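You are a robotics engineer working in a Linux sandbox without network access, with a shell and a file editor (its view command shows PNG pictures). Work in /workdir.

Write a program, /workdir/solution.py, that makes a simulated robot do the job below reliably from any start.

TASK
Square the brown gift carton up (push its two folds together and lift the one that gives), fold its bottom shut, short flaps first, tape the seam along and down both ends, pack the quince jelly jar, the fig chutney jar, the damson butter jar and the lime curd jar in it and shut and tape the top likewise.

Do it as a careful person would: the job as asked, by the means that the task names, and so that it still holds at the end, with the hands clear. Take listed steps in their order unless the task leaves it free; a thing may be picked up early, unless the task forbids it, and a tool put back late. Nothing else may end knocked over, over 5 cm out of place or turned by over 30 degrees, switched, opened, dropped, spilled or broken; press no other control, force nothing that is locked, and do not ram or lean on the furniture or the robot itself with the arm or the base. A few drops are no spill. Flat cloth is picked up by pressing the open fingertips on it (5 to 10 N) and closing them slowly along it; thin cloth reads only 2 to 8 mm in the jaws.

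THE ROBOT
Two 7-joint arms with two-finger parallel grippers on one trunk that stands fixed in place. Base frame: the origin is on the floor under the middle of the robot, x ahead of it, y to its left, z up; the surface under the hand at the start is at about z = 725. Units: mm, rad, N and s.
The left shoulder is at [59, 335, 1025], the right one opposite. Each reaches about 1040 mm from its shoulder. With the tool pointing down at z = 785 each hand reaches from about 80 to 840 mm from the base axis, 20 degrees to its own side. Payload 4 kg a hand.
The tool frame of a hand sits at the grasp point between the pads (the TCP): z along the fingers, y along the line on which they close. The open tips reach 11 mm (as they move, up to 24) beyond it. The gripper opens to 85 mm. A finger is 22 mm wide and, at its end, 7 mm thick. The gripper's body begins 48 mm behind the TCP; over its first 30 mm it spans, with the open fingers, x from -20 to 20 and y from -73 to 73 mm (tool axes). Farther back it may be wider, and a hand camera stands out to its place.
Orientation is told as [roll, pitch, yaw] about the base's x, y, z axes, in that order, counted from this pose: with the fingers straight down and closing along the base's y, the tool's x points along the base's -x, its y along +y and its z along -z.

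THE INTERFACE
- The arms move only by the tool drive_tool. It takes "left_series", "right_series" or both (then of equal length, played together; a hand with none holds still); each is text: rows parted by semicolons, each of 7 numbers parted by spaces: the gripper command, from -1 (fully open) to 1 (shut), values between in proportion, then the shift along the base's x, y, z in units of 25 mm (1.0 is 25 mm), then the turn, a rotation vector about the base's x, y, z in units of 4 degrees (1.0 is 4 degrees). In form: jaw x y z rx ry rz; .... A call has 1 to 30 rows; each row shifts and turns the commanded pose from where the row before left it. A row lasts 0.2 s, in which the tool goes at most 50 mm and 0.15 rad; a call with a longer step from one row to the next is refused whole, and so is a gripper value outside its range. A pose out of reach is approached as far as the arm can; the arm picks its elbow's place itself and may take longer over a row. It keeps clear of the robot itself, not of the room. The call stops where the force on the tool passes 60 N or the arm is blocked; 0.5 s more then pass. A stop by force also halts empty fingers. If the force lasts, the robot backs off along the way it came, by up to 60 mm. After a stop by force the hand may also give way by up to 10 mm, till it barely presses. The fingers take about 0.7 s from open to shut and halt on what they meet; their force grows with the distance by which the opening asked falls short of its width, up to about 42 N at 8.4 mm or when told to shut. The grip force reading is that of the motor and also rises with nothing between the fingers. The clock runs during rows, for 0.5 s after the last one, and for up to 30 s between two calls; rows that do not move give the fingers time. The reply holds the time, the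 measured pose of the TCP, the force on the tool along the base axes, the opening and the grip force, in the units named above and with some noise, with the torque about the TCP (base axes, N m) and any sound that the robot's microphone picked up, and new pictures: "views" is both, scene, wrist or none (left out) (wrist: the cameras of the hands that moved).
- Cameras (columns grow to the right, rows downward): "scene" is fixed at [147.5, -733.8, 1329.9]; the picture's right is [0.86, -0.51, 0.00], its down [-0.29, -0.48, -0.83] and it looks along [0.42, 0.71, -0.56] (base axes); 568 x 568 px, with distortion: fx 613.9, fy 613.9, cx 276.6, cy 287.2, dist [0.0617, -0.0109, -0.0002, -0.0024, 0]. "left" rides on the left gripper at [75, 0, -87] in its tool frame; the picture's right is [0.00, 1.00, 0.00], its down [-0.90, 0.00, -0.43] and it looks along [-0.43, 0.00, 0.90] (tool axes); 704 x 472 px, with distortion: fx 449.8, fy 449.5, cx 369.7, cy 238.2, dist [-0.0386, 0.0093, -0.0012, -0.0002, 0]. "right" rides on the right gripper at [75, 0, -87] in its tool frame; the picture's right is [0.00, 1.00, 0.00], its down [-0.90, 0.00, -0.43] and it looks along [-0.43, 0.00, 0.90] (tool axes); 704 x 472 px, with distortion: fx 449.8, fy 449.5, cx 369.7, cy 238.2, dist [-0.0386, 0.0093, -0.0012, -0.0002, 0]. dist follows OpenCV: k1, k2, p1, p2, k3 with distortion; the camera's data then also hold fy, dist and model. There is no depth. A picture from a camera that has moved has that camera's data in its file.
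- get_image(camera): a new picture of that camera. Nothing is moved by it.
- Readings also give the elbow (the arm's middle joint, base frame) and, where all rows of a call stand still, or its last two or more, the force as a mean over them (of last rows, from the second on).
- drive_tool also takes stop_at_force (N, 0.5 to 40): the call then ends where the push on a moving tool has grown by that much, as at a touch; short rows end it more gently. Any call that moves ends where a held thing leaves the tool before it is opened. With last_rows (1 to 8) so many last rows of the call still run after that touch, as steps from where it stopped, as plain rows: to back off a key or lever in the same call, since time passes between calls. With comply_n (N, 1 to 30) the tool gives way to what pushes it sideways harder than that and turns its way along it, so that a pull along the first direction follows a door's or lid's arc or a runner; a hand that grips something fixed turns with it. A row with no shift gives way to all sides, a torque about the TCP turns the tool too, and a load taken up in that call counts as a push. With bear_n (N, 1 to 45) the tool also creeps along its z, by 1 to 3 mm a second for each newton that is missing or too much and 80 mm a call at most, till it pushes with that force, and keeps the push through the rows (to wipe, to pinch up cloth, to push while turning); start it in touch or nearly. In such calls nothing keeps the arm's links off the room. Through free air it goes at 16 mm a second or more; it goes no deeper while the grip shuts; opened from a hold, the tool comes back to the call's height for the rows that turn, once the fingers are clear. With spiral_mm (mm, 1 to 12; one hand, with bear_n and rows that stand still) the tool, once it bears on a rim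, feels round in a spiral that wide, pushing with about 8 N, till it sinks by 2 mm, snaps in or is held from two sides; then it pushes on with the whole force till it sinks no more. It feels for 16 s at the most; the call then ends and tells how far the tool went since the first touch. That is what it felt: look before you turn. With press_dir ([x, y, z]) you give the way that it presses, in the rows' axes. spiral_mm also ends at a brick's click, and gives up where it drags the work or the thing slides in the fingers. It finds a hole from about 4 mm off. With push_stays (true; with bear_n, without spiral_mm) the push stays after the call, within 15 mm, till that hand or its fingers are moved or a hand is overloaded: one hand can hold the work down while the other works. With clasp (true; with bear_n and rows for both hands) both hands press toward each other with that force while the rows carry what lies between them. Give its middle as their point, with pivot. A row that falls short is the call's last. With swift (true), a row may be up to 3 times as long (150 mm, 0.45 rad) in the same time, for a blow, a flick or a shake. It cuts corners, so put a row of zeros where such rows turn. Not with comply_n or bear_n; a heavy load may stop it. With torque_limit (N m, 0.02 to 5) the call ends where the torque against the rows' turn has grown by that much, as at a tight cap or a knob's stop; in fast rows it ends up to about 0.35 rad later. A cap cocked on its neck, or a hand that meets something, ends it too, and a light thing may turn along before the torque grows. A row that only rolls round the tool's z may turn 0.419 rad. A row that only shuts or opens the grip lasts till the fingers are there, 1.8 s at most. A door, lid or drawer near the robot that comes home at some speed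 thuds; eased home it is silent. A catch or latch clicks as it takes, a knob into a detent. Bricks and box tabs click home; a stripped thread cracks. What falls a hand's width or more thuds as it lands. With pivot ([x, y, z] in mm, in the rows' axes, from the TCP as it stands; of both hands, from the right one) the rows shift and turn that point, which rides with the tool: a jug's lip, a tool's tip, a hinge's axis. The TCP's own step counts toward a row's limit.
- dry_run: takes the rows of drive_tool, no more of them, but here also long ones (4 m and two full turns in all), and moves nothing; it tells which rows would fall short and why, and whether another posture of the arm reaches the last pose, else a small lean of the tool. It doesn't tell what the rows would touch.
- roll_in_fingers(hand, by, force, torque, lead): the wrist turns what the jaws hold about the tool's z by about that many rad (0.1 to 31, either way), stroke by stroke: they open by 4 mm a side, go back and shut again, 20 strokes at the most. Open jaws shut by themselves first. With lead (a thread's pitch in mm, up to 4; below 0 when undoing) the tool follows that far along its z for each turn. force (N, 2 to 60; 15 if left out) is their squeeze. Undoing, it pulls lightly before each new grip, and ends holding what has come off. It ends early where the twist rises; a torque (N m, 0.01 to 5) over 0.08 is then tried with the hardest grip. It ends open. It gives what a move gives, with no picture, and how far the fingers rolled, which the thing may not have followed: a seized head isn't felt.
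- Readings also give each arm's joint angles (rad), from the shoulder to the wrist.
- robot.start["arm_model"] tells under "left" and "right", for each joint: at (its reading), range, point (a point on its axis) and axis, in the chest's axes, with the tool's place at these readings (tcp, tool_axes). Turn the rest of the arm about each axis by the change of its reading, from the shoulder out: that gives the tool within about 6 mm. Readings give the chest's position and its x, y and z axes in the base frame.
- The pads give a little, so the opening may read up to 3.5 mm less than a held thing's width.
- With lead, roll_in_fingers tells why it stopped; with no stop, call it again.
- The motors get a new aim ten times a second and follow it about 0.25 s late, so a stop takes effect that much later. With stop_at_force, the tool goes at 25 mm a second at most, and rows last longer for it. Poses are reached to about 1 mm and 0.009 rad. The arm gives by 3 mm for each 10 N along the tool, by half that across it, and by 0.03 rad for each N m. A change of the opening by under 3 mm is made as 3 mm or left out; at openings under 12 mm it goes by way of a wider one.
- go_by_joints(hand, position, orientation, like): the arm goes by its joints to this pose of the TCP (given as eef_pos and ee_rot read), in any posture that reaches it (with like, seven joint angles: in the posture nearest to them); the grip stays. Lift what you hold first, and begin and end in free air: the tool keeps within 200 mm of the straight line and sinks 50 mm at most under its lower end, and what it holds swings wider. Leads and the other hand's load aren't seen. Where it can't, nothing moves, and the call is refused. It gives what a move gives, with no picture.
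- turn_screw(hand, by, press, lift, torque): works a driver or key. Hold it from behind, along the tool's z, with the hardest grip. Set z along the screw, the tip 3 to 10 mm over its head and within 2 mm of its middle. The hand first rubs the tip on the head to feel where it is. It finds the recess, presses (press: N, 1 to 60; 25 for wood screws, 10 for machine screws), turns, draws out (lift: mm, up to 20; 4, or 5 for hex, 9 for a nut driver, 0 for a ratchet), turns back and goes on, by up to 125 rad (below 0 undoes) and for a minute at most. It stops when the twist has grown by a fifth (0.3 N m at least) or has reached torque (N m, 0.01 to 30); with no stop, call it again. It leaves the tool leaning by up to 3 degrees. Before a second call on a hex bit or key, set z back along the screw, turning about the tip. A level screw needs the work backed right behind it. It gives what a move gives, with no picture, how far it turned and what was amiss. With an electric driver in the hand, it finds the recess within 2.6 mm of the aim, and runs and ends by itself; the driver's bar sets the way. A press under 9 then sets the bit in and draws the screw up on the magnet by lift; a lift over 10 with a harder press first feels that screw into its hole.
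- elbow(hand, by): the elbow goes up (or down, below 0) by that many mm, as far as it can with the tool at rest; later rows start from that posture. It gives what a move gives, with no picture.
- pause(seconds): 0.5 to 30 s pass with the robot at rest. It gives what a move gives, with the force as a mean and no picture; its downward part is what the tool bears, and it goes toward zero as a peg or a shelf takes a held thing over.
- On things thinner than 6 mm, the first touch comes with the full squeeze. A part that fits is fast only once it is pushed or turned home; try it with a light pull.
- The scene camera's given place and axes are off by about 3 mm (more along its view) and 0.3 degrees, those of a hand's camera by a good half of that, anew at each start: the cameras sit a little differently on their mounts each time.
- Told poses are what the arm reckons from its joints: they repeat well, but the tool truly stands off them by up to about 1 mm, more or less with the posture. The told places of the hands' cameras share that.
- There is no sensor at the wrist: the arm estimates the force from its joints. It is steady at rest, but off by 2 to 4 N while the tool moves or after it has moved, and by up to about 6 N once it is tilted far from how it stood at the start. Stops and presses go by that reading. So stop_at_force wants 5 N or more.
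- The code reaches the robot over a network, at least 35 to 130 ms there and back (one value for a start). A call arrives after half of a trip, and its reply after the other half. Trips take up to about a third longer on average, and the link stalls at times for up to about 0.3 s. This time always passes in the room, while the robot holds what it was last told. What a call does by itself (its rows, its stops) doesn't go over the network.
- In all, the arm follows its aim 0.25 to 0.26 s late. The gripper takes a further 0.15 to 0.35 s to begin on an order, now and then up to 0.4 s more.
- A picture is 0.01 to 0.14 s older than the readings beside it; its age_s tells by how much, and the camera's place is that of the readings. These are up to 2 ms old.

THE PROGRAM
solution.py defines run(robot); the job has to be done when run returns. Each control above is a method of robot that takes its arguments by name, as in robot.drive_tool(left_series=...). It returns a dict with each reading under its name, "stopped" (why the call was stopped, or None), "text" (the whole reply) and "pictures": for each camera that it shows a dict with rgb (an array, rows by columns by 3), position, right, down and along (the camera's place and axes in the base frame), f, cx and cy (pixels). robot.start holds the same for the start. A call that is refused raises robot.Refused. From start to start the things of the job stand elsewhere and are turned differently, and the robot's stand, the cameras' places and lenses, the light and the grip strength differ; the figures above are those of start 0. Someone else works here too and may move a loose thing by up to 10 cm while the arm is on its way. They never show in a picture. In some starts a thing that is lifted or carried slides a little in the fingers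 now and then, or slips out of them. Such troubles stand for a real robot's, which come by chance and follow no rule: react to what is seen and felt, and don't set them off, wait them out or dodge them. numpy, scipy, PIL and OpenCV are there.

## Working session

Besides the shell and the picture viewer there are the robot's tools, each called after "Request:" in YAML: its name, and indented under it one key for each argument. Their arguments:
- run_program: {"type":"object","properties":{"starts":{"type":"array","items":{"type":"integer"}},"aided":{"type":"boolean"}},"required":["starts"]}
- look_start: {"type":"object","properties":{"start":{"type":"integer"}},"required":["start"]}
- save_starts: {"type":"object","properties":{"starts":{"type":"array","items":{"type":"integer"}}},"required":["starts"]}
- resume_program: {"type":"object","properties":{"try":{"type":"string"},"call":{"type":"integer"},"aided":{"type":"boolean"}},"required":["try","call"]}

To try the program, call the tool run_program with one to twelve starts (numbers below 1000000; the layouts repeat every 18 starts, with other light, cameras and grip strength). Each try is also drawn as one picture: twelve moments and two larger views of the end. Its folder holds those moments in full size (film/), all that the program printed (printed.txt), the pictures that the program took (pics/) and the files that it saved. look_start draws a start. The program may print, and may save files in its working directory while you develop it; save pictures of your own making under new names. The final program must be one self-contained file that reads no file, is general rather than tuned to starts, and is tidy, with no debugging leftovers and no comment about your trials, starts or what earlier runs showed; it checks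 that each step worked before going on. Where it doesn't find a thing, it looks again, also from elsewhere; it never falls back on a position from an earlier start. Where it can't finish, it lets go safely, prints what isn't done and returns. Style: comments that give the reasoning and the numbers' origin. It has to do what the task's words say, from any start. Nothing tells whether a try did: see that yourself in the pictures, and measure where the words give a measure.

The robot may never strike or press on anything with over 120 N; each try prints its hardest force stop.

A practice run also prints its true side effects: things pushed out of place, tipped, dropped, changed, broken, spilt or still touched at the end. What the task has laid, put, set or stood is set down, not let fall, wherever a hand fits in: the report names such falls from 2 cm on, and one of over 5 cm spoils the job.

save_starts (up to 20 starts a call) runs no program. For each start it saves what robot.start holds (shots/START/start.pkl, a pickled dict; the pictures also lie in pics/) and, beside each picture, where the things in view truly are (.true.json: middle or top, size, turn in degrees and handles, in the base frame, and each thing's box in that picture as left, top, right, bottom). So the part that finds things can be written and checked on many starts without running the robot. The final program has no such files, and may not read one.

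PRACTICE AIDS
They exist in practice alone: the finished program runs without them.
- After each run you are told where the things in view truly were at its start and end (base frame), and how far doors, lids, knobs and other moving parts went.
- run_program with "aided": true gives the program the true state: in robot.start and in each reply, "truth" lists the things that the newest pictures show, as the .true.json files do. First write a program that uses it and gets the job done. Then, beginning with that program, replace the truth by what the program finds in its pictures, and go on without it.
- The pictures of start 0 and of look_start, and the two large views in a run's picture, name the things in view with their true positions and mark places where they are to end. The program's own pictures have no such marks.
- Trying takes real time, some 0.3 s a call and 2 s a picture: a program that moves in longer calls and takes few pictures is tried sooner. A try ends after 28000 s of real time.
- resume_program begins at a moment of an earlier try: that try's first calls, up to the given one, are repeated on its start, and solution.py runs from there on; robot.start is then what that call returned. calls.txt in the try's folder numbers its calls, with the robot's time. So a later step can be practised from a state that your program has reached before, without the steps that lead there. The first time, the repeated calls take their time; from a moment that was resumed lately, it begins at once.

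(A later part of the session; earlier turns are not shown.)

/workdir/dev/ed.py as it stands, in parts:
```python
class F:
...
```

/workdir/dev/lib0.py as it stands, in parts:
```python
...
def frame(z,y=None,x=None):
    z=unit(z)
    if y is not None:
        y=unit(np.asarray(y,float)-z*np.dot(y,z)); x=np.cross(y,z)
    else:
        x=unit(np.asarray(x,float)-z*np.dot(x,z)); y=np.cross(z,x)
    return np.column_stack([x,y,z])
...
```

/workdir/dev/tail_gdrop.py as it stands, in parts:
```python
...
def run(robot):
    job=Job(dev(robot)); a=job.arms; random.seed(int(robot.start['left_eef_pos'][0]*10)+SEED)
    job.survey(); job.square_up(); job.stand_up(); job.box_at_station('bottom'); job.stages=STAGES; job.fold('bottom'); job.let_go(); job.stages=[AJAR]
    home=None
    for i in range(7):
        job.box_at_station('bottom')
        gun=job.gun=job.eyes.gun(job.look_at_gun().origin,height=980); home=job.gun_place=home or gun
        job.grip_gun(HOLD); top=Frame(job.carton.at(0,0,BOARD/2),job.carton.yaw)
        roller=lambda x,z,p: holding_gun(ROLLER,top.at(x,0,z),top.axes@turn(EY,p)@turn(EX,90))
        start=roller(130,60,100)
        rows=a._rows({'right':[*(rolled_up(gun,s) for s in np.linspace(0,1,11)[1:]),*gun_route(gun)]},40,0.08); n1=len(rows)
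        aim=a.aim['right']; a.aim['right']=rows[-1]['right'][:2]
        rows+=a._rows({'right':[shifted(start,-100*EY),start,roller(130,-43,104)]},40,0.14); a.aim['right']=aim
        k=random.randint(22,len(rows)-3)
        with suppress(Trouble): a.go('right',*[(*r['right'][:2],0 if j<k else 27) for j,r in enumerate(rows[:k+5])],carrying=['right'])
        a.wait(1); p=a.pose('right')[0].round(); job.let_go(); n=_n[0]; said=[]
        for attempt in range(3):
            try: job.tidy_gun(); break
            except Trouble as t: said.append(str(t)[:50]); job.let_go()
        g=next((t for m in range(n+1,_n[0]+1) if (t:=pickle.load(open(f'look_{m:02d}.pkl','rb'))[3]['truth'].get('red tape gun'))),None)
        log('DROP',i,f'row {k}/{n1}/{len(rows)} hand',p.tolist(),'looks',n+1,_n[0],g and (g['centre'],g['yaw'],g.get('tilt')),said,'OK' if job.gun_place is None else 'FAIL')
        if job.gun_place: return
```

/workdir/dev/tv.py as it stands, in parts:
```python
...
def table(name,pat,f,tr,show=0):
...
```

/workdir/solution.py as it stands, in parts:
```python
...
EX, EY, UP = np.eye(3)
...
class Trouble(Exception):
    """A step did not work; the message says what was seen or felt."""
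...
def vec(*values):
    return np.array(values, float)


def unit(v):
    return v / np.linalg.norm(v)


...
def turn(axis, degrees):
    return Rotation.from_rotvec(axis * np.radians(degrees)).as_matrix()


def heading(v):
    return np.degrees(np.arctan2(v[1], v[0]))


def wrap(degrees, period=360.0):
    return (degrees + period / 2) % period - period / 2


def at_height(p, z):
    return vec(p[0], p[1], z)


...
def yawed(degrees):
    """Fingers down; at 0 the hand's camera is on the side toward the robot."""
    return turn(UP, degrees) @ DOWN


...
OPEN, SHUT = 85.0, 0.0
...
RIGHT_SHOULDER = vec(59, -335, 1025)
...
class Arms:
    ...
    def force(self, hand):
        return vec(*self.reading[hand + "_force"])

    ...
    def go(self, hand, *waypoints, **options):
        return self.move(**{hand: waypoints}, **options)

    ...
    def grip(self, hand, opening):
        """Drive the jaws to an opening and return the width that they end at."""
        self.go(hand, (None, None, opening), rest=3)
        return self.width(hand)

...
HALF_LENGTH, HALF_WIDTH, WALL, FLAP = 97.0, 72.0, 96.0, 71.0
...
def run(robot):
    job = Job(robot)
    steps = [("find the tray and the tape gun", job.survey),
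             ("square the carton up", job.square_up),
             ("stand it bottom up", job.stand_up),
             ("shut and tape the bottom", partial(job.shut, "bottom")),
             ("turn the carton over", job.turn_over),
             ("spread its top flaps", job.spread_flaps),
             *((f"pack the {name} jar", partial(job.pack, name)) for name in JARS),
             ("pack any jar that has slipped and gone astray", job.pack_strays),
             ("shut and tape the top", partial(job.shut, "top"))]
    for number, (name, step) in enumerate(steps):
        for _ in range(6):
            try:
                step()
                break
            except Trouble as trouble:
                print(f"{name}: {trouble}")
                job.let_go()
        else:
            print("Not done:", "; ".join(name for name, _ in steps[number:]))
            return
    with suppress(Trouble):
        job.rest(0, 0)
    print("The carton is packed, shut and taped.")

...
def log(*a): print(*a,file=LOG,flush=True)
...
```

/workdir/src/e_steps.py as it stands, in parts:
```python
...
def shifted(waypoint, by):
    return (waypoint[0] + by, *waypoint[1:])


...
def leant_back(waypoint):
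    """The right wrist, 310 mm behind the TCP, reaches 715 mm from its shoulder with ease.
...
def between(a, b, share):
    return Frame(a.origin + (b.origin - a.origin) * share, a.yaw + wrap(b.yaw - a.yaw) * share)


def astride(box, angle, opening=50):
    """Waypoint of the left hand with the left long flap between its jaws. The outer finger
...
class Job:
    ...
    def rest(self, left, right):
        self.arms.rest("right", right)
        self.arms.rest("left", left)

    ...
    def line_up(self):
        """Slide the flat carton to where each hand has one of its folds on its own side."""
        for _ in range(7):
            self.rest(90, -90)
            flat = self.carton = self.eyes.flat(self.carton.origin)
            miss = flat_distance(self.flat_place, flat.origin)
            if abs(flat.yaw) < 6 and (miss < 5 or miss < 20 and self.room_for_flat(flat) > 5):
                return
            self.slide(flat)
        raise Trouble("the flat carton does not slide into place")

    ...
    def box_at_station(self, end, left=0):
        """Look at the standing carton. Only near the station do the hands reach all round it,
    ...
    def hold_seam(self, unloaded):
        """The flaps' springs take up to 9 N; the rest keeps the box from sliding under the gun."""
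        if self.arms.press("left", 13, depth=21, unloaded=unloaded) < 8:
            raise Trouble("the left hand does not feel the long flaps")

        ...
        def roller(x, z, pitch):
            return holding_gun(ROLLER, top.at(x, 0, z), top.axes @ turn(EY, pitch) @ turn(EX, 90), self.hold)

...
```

Request:
resume_program:
  try: "073_start2"
  call: 228

```text
start 2: the program ran to its end; ended at 585 s after 0 calls; force stops 0; side effects: none; picture: runs/075_start2/film.png
truly, at the start (base frame, mm): brown gift carton middle [513.0, -157.0, 727.0], turned 177.0 degrees; quince jelly jar middle [432.0, 168.0, 760.0], turned 179.0 degrees; brown gift carton inside top [515.0, -115.0, 798.0], turned 177.0 degrees; fig chutney jar middle [347.0, 153.0, 760.0], turned -172.0 degrees; damson butter jar middle [448.0, 80.0, 760.0], turned -163.0 degrees; lime curd jar middle [364.0, 64.0, 760.0], turned -154.0 degrees; brown gift carton left top flap middle [535.0, -238.0, 733.0], turned to 0.0 degrees (shut 90.0, open 0.0); brown gift carton left wall middle [538.0, -158.0, 733.0], turned to 2.0 degrees (shut 90.0, open 0.0); brown gift carton front top flap middle [509.0, -241.0, 727.0], turned to 0.0 degrees (shut 90.0, open 0.0); yellow jar tray middle [398.0, 116.0, 731.0], turned -169.0 degrees; brown gift carton back top flap middle [369.0, -234.0, 736.0], turned to 0.0 degrees (shut 90.0, open 0.0); brown gift carton back wall middle [373.0, -150.0, 736.0], turned to 178.0 degrees (shut 90.0, open 0.0); brown gift carton left bottom flap middle [542.0, -78.0, 733.0], turned to 0.0 degrees (shut 90.0, open 0.0); brown gift carton front bottom flap middle [517.0, -73.0, 727.0], turned to 0.0 degrees (shut 90.0, open 0.0); brown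 gift carton back bottom flap middle [377.0, -66.0, 736.0], turned to 0.0 degrees (shut 90.0, open 0.0); parcel leaflet middle [830.0, -250.0, 858.0], turned -90.0 degrees
truly, at the end (base frame, mm): brown gift carton middle [362.0, -267.0, 844.0], turned -3.0 degrees; quince jelly jar middle [432.0, 168.0, 760.0], turned 179.0 degrees; brown gift carton inside top [365.0, -196.0, 886.0], turned -3.0 degrees; fig chutney jar middle [347.0, 153.0, 760.0], turned -172.0 degrees; damson butter jar middle [448.0, 80.0, 760.0], turned -163.0 degrees; lime curd jar middle [364.0, 64.0, 760.0], turned -154.0 degrees; red tape gun middle [730.0, -208.0, 800.0], turned -159.0 degrees; brown gift carton right bottom flap middle [429.0, -197.0, 889.0], turned to 88.6 degrees (shut 90.0, open 0.0); brown gift carton right wall middle [465.0, -200.0, 844.0], turned to 87.6 degrees (shut 90.0, open 0.0); parcel leaflet middle [895.0, -241.0, 858.0], turned -85.0 degrees; brown gift carton back bottom flap middle [373.0, -152.0, 914.0], turned to 51.8 degrees (shut 90.0, open 0.0); brown gift carton front bottom flap middle [363.0, -239.0, 914.0], turned to 52.1 degrees (shut 90.0, open 0.0); brown gift carton right top flap middle [465.0, -200.0, 764.0], turned to 0.5 degrees (shut 90.0, open 0.0); yellow jar tray middle [398.0, 116.0, 731.0], turned -169.0 degrees; brown gift carton back wall middle [374.0, -124.0, 844.0], turned to 92.4 degrees (shut 90.0, open 0.0); brown gift carton left bottom flap middle [307.0, -194.0, 889.0], turned to 88.6 degrees (shut 90.0, open 0.0)
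truly, parts that move: brown gift carton left top flap turns from 90 (shut) to 0 (open) degrees: 0 at the start, 0 to 0 on the way, -0 at the end; brown gift carton left wall turns from 90 (shut) to 0 (open) degrees: 2 at the start, 2 to 135 on the way, 87.6 at the end; brown gift carton front top flap turns from 90 (shut) to 0 (open) degrees: 0 at the start, 0 to 1.9 on the way, 1.3 at the end; brown gift carton back top flap turns from 90 (shut) to 0 (open) degrees: 0 at the start, -1.8 to 1.5 on the way, -1 at the end; brown gift carton back wall turns from 90 (shut) to 0 (open) degrees: 178 at the start, 45 to 178 on the way, 92.4 at the end; brown gift carton left bottom flap turns from 90 (shut) to 0 (open) degrees: 0 at the start, 0 to 100.6 on the way, 88.6 at the end; brown gift carton front bottom flap turns from 90 (shut) to 0 (open) degrees: 0 at the start, -1.5 to 90.6 on the way, 52.1 at the end; brown gift carton back bottom flap turns from 90 (shut) to 0 (open) degrees: 0 at the start, -3.9 to 90.3 on the way, 51.8 at the end
```

```bash
cd /workdir && S='s/L[*]\?([-0-9,]*) F[-0-9,]* w[0-9.]*//'; sed -n 293,513p runs/073_start2/log.txt | sed "$S" | grep -v "look_at\|let_go:\|clasp_box\|box_at\|^==" | cut -c1-100 | grep -v "grip_gun:1282\|find_gun None" | awk '{print}' | head -120
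```

```text
#30 find_gun [697.6, -218.5, 777.0] -156.5  0.11 0.36 0.16 0.31 0.31 0.2 0.37 0.49 0.39 0.78 ERR [-3
[241] 620 grip_gun:1283  R*(695,-219,799) F1,-0,0 w85.2 Ty-0.06
[242] 622 grip_gun:1283  R*(695,-219,800) F0,1,-0 w59.6 Ty-0.15
[243] 628 lay_gun_down:1334  R*(643,-511,880) F-0,1,-4 w58.9 Ty-0.22
[244] 635 lay_gun_down:1334  R*(489,-512,880) F-0,0,-4 w58.9 Ty-0.35
[245] 642 lay_gun_down:1334  R*(481,-525,796) F-2,2,-2 w58.4 Ty-0.22
[246] 643 lay_gun_down:1336  R*(481,-526,794) F-1,2,1 w85.2 Ty-0.22
[247] 645 lay_gun_down:1337  R*(439,-593,853) F1,1,2 w85.2 Ty-0.09
[248] 648 lay_gun_down:1338  R*(490,-509,1041) F-1,-1,-1 w85.2 Ty-0.09
#31 find_gun [429.6, -558.4, 754.0] -14.0  0.93 ERR [1.6, -0.4, 0.0] 0.0
#32 find_gun [429.9, -558.4, 754.0] -14.1  0.95 ERR [1.9, -0.4, 0.0] -0.1
[254] 670 grip_gun:1283  R*(358,-558,755) F-2,1,-1 w49.2 Ty-0.43
[255] 671 grip_gun:1283  R*(357,-558,755) F-2,1,-0 w22.0 Ty-0.34
[256] 679 slide_gun:1318  R*(418,-500,755) F-1,2,-1 w22.0 Ty-0.1
[257] 680 slide_gun:1318  R*(413,-567,755) F-0,2,2 w22.0 Ty0.23
[258] 682 leave_gun:1287  R*(413,-567,754) F-1,1,-0 w50.4 Ty-0.09
[259] 684 leave_gun:1288  R*(413,-566,955) F-2,0,-1 w50.4 Ty-0.38
#33 find_gun [483.5, -548.4, 754.0] 0.9  0.95 ERR [2.5, -0.4, 0.0] -0.1
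DROP 1 row 45/38/50 hand [686.0, -201.0, 1028.0] looks 26 33 ([730.0, -208.0, 800.0], -159.0, 90) ['
[263] 692 rest:937  R*(480,-430,1080) F0,0,0 w85.2 Ty-0.33
[264] 697 rest:937  R*(479,-431,1080) F-2,0,-0 w85.2 Ty-0.36
[265] 698 rest:938  R(479,-431,1080) F-2,0,-0 w85.2 Ty-0.35
[266] 699 rest:938  R(479,-431,1080) F-2,0,-0 w85.2 Ty-0.37
#34 find_box bottom [371.3, -196.2, 892.0] -2.7  ([0.86, 0.86], [3, 89, 49, 90, 51]) ERR [3.1, -0.7,
#35 find_box bottom [368.8, -196.1, 892.0] -2.5  ([0.9, 0.91], [2, 85, 56, 85, 59]) ERR [0.6, -0.6, 
[269] 706 rest:937  R*(480,-430,1081) F-1,1,2 w85.2 Ty-0.27
[270] 707 rest:937  R*(480,-430,1080) F-2,2,-1 w85.2 Ty-0.44
[271] 708 rest:938  R(480,-430,1080) F-2,2,-1 w85.2 Ty-0.4
[272] 714 rest:938  R(480,-430,1080) F-2,2,-1 w85.2 Ty-0.4
[277] 727 rest:937  R*(479,-430,1080) F-2,2,1 w50.4 Ty-0.33
[278] 729 rest:937  R*(480,-430,1080) F-1,0,-1 w50.4 Ty-0.35
[279] 730 rest:938  R(480,-430,1079) F-1,1,-2 w50.4 Ty-0.29
[280] 734 rest:938  R(480,-430,1079) F-0,1,-1 w50.4 Ty-0.16
#36 find_box bottom [477.4, -199.9, 892.0] -0.1  ([0.9, 0.9], [2, 85, 58, 85, 58]) ERR [1.1, -0.4, 0
#37 find_gun [483.6, -548.1, 754.0] 0.9  0.95 ERR [2.6, -0.1, 0.0] -0.1
[285] 750   R*(459,-548,877) F-1,-0,-0 w85.2 Ty-0.28
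#38 find_gun [484.8, -548.6, 754.0] 0.8  0.68 ERR [3.8, -0.6, 0.0] -0.2
[287] 757 grip_gun:1283  R*(436,-567,755) F-2,1,2 w49.2 Ty-0.44
[288] 759 grip_gun:1283  R*(436,-567,755) F-2,1,3 w22.0 Ty-0.4
[289] 766   R*(488,-524,984) F-3,2,1 w22.0 Ty0.27
[290] 768   R*(559,-380,1079) F-2,3,-2 w27.6 Ty-0.03
[291] 770   R(558,-380,1079) F-2,2,3 w26.0 Ty-0.09
#40 find_gun [704.7, -467.6, 754.0] -148.9  0.17 0.24 0.17 0.18 0.57 
#41 find_gun [696.7, -470.6, 754.0] -151.1  0.58 0.87 0.66 0.51 1.0 ERR [-0.3, 0.4, 2.0] -0.1
[300] 798 grip_gun:1283  R*(766,-452,755) F-1,0,-0 w49.2 Ty-0.27
[301] 800 grip_gun:1283  R*(766,-452,754) F-0,0,0 w22.0 Ty-0.22
[302] 806 slide_gun:1318  R*(554,-431,754) F-0,1,1 w22.0 Ty-0.45
[303] 810 slide_gun:1318  R*(472,-391,754) F-2,-0,0 w22.0 Ty-0.22
[304] 812 leave_gun:1287  R*(472,-391,754) F-2,0,-0 w50.8 Ty-0.26
[305] 814 leave_gun:1288  R*(472,-391,955) F-2,1,-0 w50.8 Ty-0.39
#42 find_gun [492.1, -461.1, 754.0] -61.8  0.52 0.52 0.51 0.5 0.94 ERR [1.1, -2.1, 2.0] -0.8
[310] 832 grip_gun:1283  R*(475,-392,754) F-3,-1,-1 w49.2 Ty-0.42
[311] 834 grip_gun:1283  R*(474,-392,754) F-3,-1,-2 w22.0 Ty-0.46
[312] 840 slide_gun:1318  R*(420,-465,754) F-1,1,1 w22.0 Ty-0.06
[313] 842 slide_gun:1318  R*(420,-477,754) F-2,-0,-0 w22.0 Ty-0.01
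[314] 844 leave_gun:1287  R*(420,-476,754) F-0,1,-1 w50.8 Ty-0.05
[315] 846 leave_gun:1288  R*(420,-476,955) F-1,1,-0 w50.8 Ty-0.37
#43 find_gun [490.6, -460.2, 754.0] 26.0  0.45 0.44 0.43 0.45 0.89 ERR [2.6, 0.8, 2.0] -1.0
[320] 859 grip_gun:1283  R*(412,-480,751) F-2,-1,2 w49.2 Ty-0.39
[321] 861 grip_gun:1283  R*(411,-479,751) F-1,1,5 w22.0 Ty-0.31
[322] 868 turn_gun_up:1356  R*(441,-499,849) F-1,-0,3 w22.0 Ty-0.05
[323] 870 turn_gun_up:1356  R*(449,-506,855) F-2,2,2 w22.0 Ty0.19
[324] 872 turn_gun_up:1357  R*(449,-506,855) F-4,2,3 w85.2 Ty0.02
[325] 874 turn_gun_up:1358  R*(452,-604,855) F-2,2,2 w85.2 Ty0.16
[326] 876 turn_gun_up:1359  R*(454,-604,1006) F-3,1,4 w85.2 Ty0.01
[327] 881 turn_gun_up:1360  R*(492,-459,1040) F-1,0,-1 w85.2 Ty-0.35
#44 find_gun [539.5, -588.1, 754.0] 58.9  0.91 ERR [1.5, 0.9, 0.0] -0.1
#45 find_gun [539.7, -588.0, 754.0] 58.8  0.95 ERR [1.7, 1.0, 0.0] -0.2
[333] 894 grip_gun:1283  R*(519,-656,755) F-1,1,-1 w49.2 Ty-0.4
[334] 896 grip_gun:1283  R*(519,-656,755) F-1,1,-1 w22.0 Ty-0.4
[335] 903 slide_gun:1318  R*(445,-514,754) F-2,-0,1 w22.0 Ty-0.68
[336] 907 slide_gun:1318  R*(413,-566,754) F-1,0,0 w22.0 Ty0.17
[337] 909 leave_gun:1287  R*(413,-566,755) F-1,0,0 w50.4 Ty-0.33
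[338] 912 leave_gun:1288  R*(413,-566,954) F-2,-0,1 w50.4 Ty-0.38
#46 find_gun [481.7, -548.0, 754.0] 0.7  0.95 ERR [2.7, 0.0, 0.0] -0.3
DROP 2 row 35/38/50 hand [558.0, -380.0, 1079.0] looks 39 46 ([697.0, -471.0, 752.0], -151.0, 176) [
[342] 919 rest:937  R*(480,-430,1080) F-2,-1,-1 w85.2 Ty-0.69
[343] 924 rest:937  R*(480,-430,1080) F-2,0,-1 w85.2 Ty-0.46
[344] 925 rest:938  R(480,-430,1080) F-2,0,-1 w85.2 Ty-0.46
[345] 926 rest:938  R(480,-430,1080) F-2,0,-1 w85.2 Ty-0.45
#47 find_box bottom [477.4, -199.8, 892.0] -0.1  ([0.89, 0.89], [2, 85, 57, 85, 57]) ERR [1.2, -0.3,
#48 find_gun [481.6, -547.8, 754.0] 0.8  0.95 ERR [2.6, 0.2, 0.0] -0.2
[350] 942   R*(457,-548,876) F-1,1,1 w85.2 Ty-0.19
#49 find_gun [482.9, -547.5, 754.0] 1.0  0.73 ERR [3.9, 0.5, 0.0] 0.0
[352] 948 grip_gun:1283  R*(434,-566,754) F-2,2,1 w49.2 Ty-0.44
[353] 950 grip_gun:1283  R*(434,-567,754) F-2,1,1 w22.0 Ty-0.49
[354] 957   R*(486,-523,983) F-3,1,0 w22.0 Ty0.25
[355] 962   R*(687,-200,1028) F-3,2,3 w26.8 Ty-0.03 heard: thud
[356] 963   R(687,-200,1028) F-3,2,3 w26.8 Ty-0.12
#52 find_gun [759.2, -306.5, 754.0] -103.3  0.56 0.54 0.55 0.56 1.0 ERR [1.2, -1.5, 1.0] -0.3
#53 find_gun [757.0, -304.9, 754.0] -104.2  0.5 0.51 0.45 0.5 0.94 ERR [-1.0, -0.9, 2.0] -1.2
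[366] 999 grip_gun:1283  R*(791,-241,756) F-1,-0,-0 w49.2 Ty-0.22
[367] 1001 grip_gun:1283  R*(791,-241,757) F1,-1,2 w22.0 Ty-0.18
[368] 1008 slide_gun:1318  R*(636,-396,756) F2,-0,3 w22.0 Ty-0.42
[369] 1015 slide_gun:1318  R*(439,-409,756) F-2,2,5 w22.0 Ty-0.11
[370] 1016 slide_gun:1318  R*(426,-427,756) F-1,1,5 w22.0 Ty-0.32
[371] 1018 leave_gun:1287  R*(426,-428,756) F-1,1,1 w50.8 Ty-0.18
[372] 1020 leave_gun:1288  R*(427,-426,955) F-0,1,-1 w50.8 Ty-0.03
#54 find_gun [489.5, -456.5, 754.0] -16.0  0.55 0.51 0.5 0.5 0.91 ERR [2.5, -1.5, 2.0] -1.0
[377] 1039 grip_gun:1283  R*(427,-421,754) F-1,1,-1 w49.2 Ty-0.35
[378] 1041 grip_gun:1283  R*(427,-421,754) F-0,2,-0 w22.0 Ty-0.31
[379] 1047 slide_gun:1318  R*(420,-477,754) F-0,1,0 w22.0 Ty-0.07
[380] 1049 leave_gun:1287  R*(420,-477,754) F0,1,0 w50.8 Ty-0.09
[381] 1050 leave_gun:1288  R*(419,-477,954) F-2,-0,-1 w50.4 Ty-0.32
#55 find_gun [486.7, -459.4, 754.0] 26.2  0.37 0.37 0.37 0.38 0.92 ERR [2.7, 0.6, 2.0] -0.8
[386] 1063 grip_gun:1283  R*(407,-480,750) F-1,0,0 w49.2 Ty-0.36
[387] 1065 grip_gun:1283  R*(407,-479,751) F-2,3,3 w22.0 Ty-0.3
[388] 1072 turn_gun_up:1356  R*(438,-500,849) F-2,0,0 w22.0 Ty0.12
[389] 1074 turn_gun_up:1356  R*(446,-506,855) F-2,2,0 w22.0 Ty0.42
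[390] 1076 turn_gun_up:1357  R*(445,-506,855) F-3,1,4 w84.8 Ty0.01
[391] 1079 turn_gun_up:1358  R*(449,-604,855) F-2,1,4 w85.2 Ty0.13
[392] 1081 turn_gun_up:1359  R*(450,-604,1006) F-1,1,3 w84.8 Ty-0.03
[393] 1084 turn_gun_up:1360  R*(487,-460,1040) F-1,0,-0 w84.8 Ty-0.32
#56 find_gun [559.3, -572.0, 754.0] 60.2  0.91 ERR [2.3, 1.0, 0.0] 0.2
#57 find_gun [559.3, -572.1, 754.0] 60.1  0.94 ERR [2.3, 0.9, 0.0] 0.1
[399] 1097 grip_gun:1283  R*(539,-641,754) F-2,2,0 w48.8 Ty-0.37
[400] 1099 grip_gun:1283  R*(538,-641,754) F-2,2,0 w22.0 Ty-0.37
[401] 1105 slide_gun:1318  R*(445,-516,753) F-1,-1,0 w22.0 Ty-0.34
[402] 1110 slide_gun:1318  R*(413,-567,753) F-1,0,-0 w22.0 Ty-0.13
[403] 1113 leave_gun:1287  R*(413,-568,754) F-1,1,0 w50.4 Ty-0.32
```

Request:
resume_program:
  try: "073_start2"
  call: 262

```text
start 2: the program ran to its end; ended at 694 s after 0 calls; force stops 0; side effects: none; picture: runs/076_start2/film.png
truly, at the start (base frame, mm): brown gift carton middle [513.0, -157.0, 727.0], turned 177.0 degrees; quince jelly jar middle [432.0, 168.0, 760.0], turned 179.0 degrees; brown gift carton inside top [515.0, -115.0, 798.0], turned 177.0 degrees; fig chutney jar middle [347.0, 153.0, 760.0], turned -172.0 degrees; damson butter jar middle [448.0, 80.0, 760.0], turned -163.0 degrees; lime curd jar middle [364.0, 64.0, 760.0], turned -154.0 degrees; brown gift carton left top flap middle [535.0, -238.0, 733.0], turned to 0.0 degrees (shut 90.0, open 0.0); brown gift carton left wall middle [538.0, -158.0, 733.0], turned to 2.0 degrees (shut 90.0, open 0.0); brown gift carton front top flap middle [509.0, -241.0, 727.0], turned to 0.0 degrees (shut 90.0, open 0.0); yellow jar tray middle [398.0, 116.0, 731.0], turned -169.0 degrees; brown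 gift carton back top flap middle [369.0, -234.0, 736.0], turned to 0.0 degrees (shut 90.0, open 0.0); brown gift carton back wall middle [373.0, -150.0, 736.0], turned to 178.0 degrees (shut 90.0, open 0.0); brown gift carton left bottom flap middle [542.0, -78.0, 733.0], turned to 0.0 degrees (shut 90.0, open 0.0); brown gift carton front bottom flap middle [517.0, -73.0, 727.0], turned to 0.0 degrees (shut 90.0, open 0.0); brown gift carton back bottom flap middle [377.0, -66.0, 736.0], turned to 0.0 degrees (shut 90.0, open 0.0); parcel leaflet middle [830.0, -250.0, 858.0], turned -90.0 degrees
truly, at the end (base frame, mm): brown gift carton middle [362.0, -267.0, 844.0], turned -3.0 degrees; quince jelly jar middle [432.0, 168.0, 760.0], turned 179.0 degrees; brown gift carton inside top [365.0, -196.0, 886.0], turned -3.0 degrees; fig chutney jar middle [347.0, 153.0, 760.0], turned -172.0 degrees; damson butter jar middle [448.0, 80.0, 760.0], turned -163.0 degrees; lime curd jar middle [364.0, 64.0, 760.0], turned -154.0 degrees; red tape gun middle [604.0, -627.0, 752.0], turned -148.0 degrees; brown gift carton front bottom flap middle [363.0, -239.0, 914.0], turned to 52.1 degrees (shut 90.0, open 0.0); brown gift carton back bottom flap middle [373.0, -152.0, 914.0], turned to 51.8 degrees (shut 90.0, open 0.0); yellow jar tray middle [398.0, 116.0, 731.0], turned -169.0 degrees; brown gift carton back wall middle [374.0, -124.0, 844.0], turned to 92.4 degrees (shut 90.0, open 0.0); brown gift carton right wall middle [465.0, -200.0, 844.0], turned to 87.6 degrees (shut 90.0, open 0.0); brown gift carton front top flap middle [362.0, -266.0, 760.0], turned to 1.3 degrees (shut 90.0, open 0.0); brown gift carton left bottom flap middle [307.0, -194.0, 889.0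], turned to 88.6 degrees (shut 90.0, open 0.0); brown gift carton back top flap middle [374.0, -123.0, 760.0], turned to -1.0 degrees (shut 90.0, open 0.0); teal shorts middle [660.0, 363.0, 761.0], its own corners (two of the hem, then the upper outer ends) [[621.0, 315.0, 730.0], [731.0, 335.0, 730.0], [748.0, 312.0, 754.0], [618.0, 272.0, 734.0]], the middle of its top edge [746.0, 355.0, 774.0], 20% lying open
truly, parts that move: brown gift carton left top flap turns from 90 (shut) to 0 (open) degrees: 0 at the start, 0 to 0.1 on the way, 0.1 at the end; brown gift carton left wall turns from 90 (shut) to 0 (open) degrees: 2 at the start, 2 to 87.6 on the way, 87.6 at the end; brown gift carton front top flap turns from 90 (shut) to 0 (open) degrees: 0 at the start, 0 to 1.3 on the way, 1.3 at the end; brown gift carton back top flap turns from 90 (shut) to 0 (open) degrees: 0 at the start, -1 to 0 on the way, -1 at the end; brown gift carton back wall turns from 90 (shut) to 0 (open) degrees: 178 at the start, 92.4 to 178 on the way, 92.4 at the end; brown gift carton left bottom flap turns from 90 (shut) to 0 (open) degrees: 0 at the start, 0 to 88.6 on the way, 88.6 at the end; brown gift carton front bottom flap turns from 90 (shut) to 0 (open) degrees: 0 at the start, 0 to 52.1 on the way, 52.1 at the end; brown gift carton back bottom flap turns from 90 (shut) to 0 (open) degrees: 0 at the start, 0 to 51.8 on the way, 51.8 at the end
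```

```bash
cd /workdir && cat > tmp/e1.py <<'EOF'
exec(open('/workdir/dev/ed.py').read())
r=F('e_steps.py')
r.between('def leant_back','def way_round','''def leant(waypoint, toward, degrees):
    """The wrist leant by up to 30 degrees, and the hand raised so that its lower finger clears the table."""
    p, axes, opening = waypoint
    if degrees <= 0 or not np.any(toward[:2]):
        return waypoint
    degrees = min(degrees, 30)
    return p + 0.4 * degrees * UP, turn(unit(np.cross(UP, toward)), degrees) @ axes, opening


''')
r.between('''    def grip_gun(self, hold''','''    def leave_gun''','''    def with_room(self, waypoint):
        """Over a fallen gun the hand leans away from the carton, which it clears upright from 85 mm
        on, and toward its shoulder, from which the wrist (310 mm behind the TCP) reaches 715 mm."""
        p, box, half = waypoint[0], self.carton, vec(HALF_LENGTH, HALF_WIDTH, np.inf)
        beside = (p - box.origin) @ box.axes
        away = box.axes @ (beside - np.clip(beside, -half, half))
        waypoint = leant(waypoint, away, (85 - np.linalg.norm(away)) / 1.5)
        out = p - 310 * waypoint[1][:, 2] - RIGHT_SHOULDER
        return leant(waypoint, -out, np.degrees((np.hypot(*out[:2]) - np.sqrt(715 ** 2 - out[2] ** 2)) / 310))

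    def grip_gun(self, hold, width=22):
        """Shut the right hand on the gun just seen, where it is so wide (more, if held askew)."""
        arms, take = self.arms, self.gun.waypoint(*hold, opening=width + 27)
        # The wrist turns the way that keeps it within its range of yaws.
        yaw = wrap(heading(-take[1][:, 0]) + 135) - 135
        above = at_height(take[0], 1000)
        arms.go("right", *map(self.with_room, [(above, yawed((yaw - 180) / 2), None), (above, *take[1:])]))
        if (arms.go("right", *map(self.with_room, [shifted(take, 60 * UP), take]), stop_at_force=15)
                or not -4 < arms.grip("right", SHUT) - width < 10):
            raise Trouble("the right hand missed the gun")

''')
r('leant_back(frame.waypoint(*hold))','self.with_room(frame.waypoint(*hold))')
r('leant_back(shifted(','self.with_room(shifted(')
r('slant @ (22 * UP)','slant @ (38 * UP)')
r('''        The hand slants toward the handle, so that its camera keeps clear of the raised roller.
''','''        The pads keep above the boss on the hub, and the hand slants toward the handle, so that
        its camera keeps clear of the raised roller.
''')
EOF
python3 tmp/e1.py && python3 - <<'EOF'
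s=open('/workdir/dev/tail_gdrop.py').read()
s=s.replace("""        job.box_at_station('bottom')
        gun=job.gun=""","""        try: box=job.box_at_station('bottom')
        except Trouble as t: log('DROP box',t); return
        a.rest('right',-180); a.go('left',shifted(astride(box,85),120*UP),shifted(astride(box,85),50*UP),rest=1); u=a.force('left')[2]; a.go('left',astride(box,85),step=5,rest=1); job.hold_seam(u)
        gun=job.gun=""").replace("range(7)","range(6)")
open('/workdir/dev/tail_gdrop.py','w').write(s)
EOF
./mk.sh "SEED=0
$(cat dev/tail_gdrop.py)" && python3 -c "import ast;ast.parse(open('solution.py').read())"
```

```text
(no output)
```

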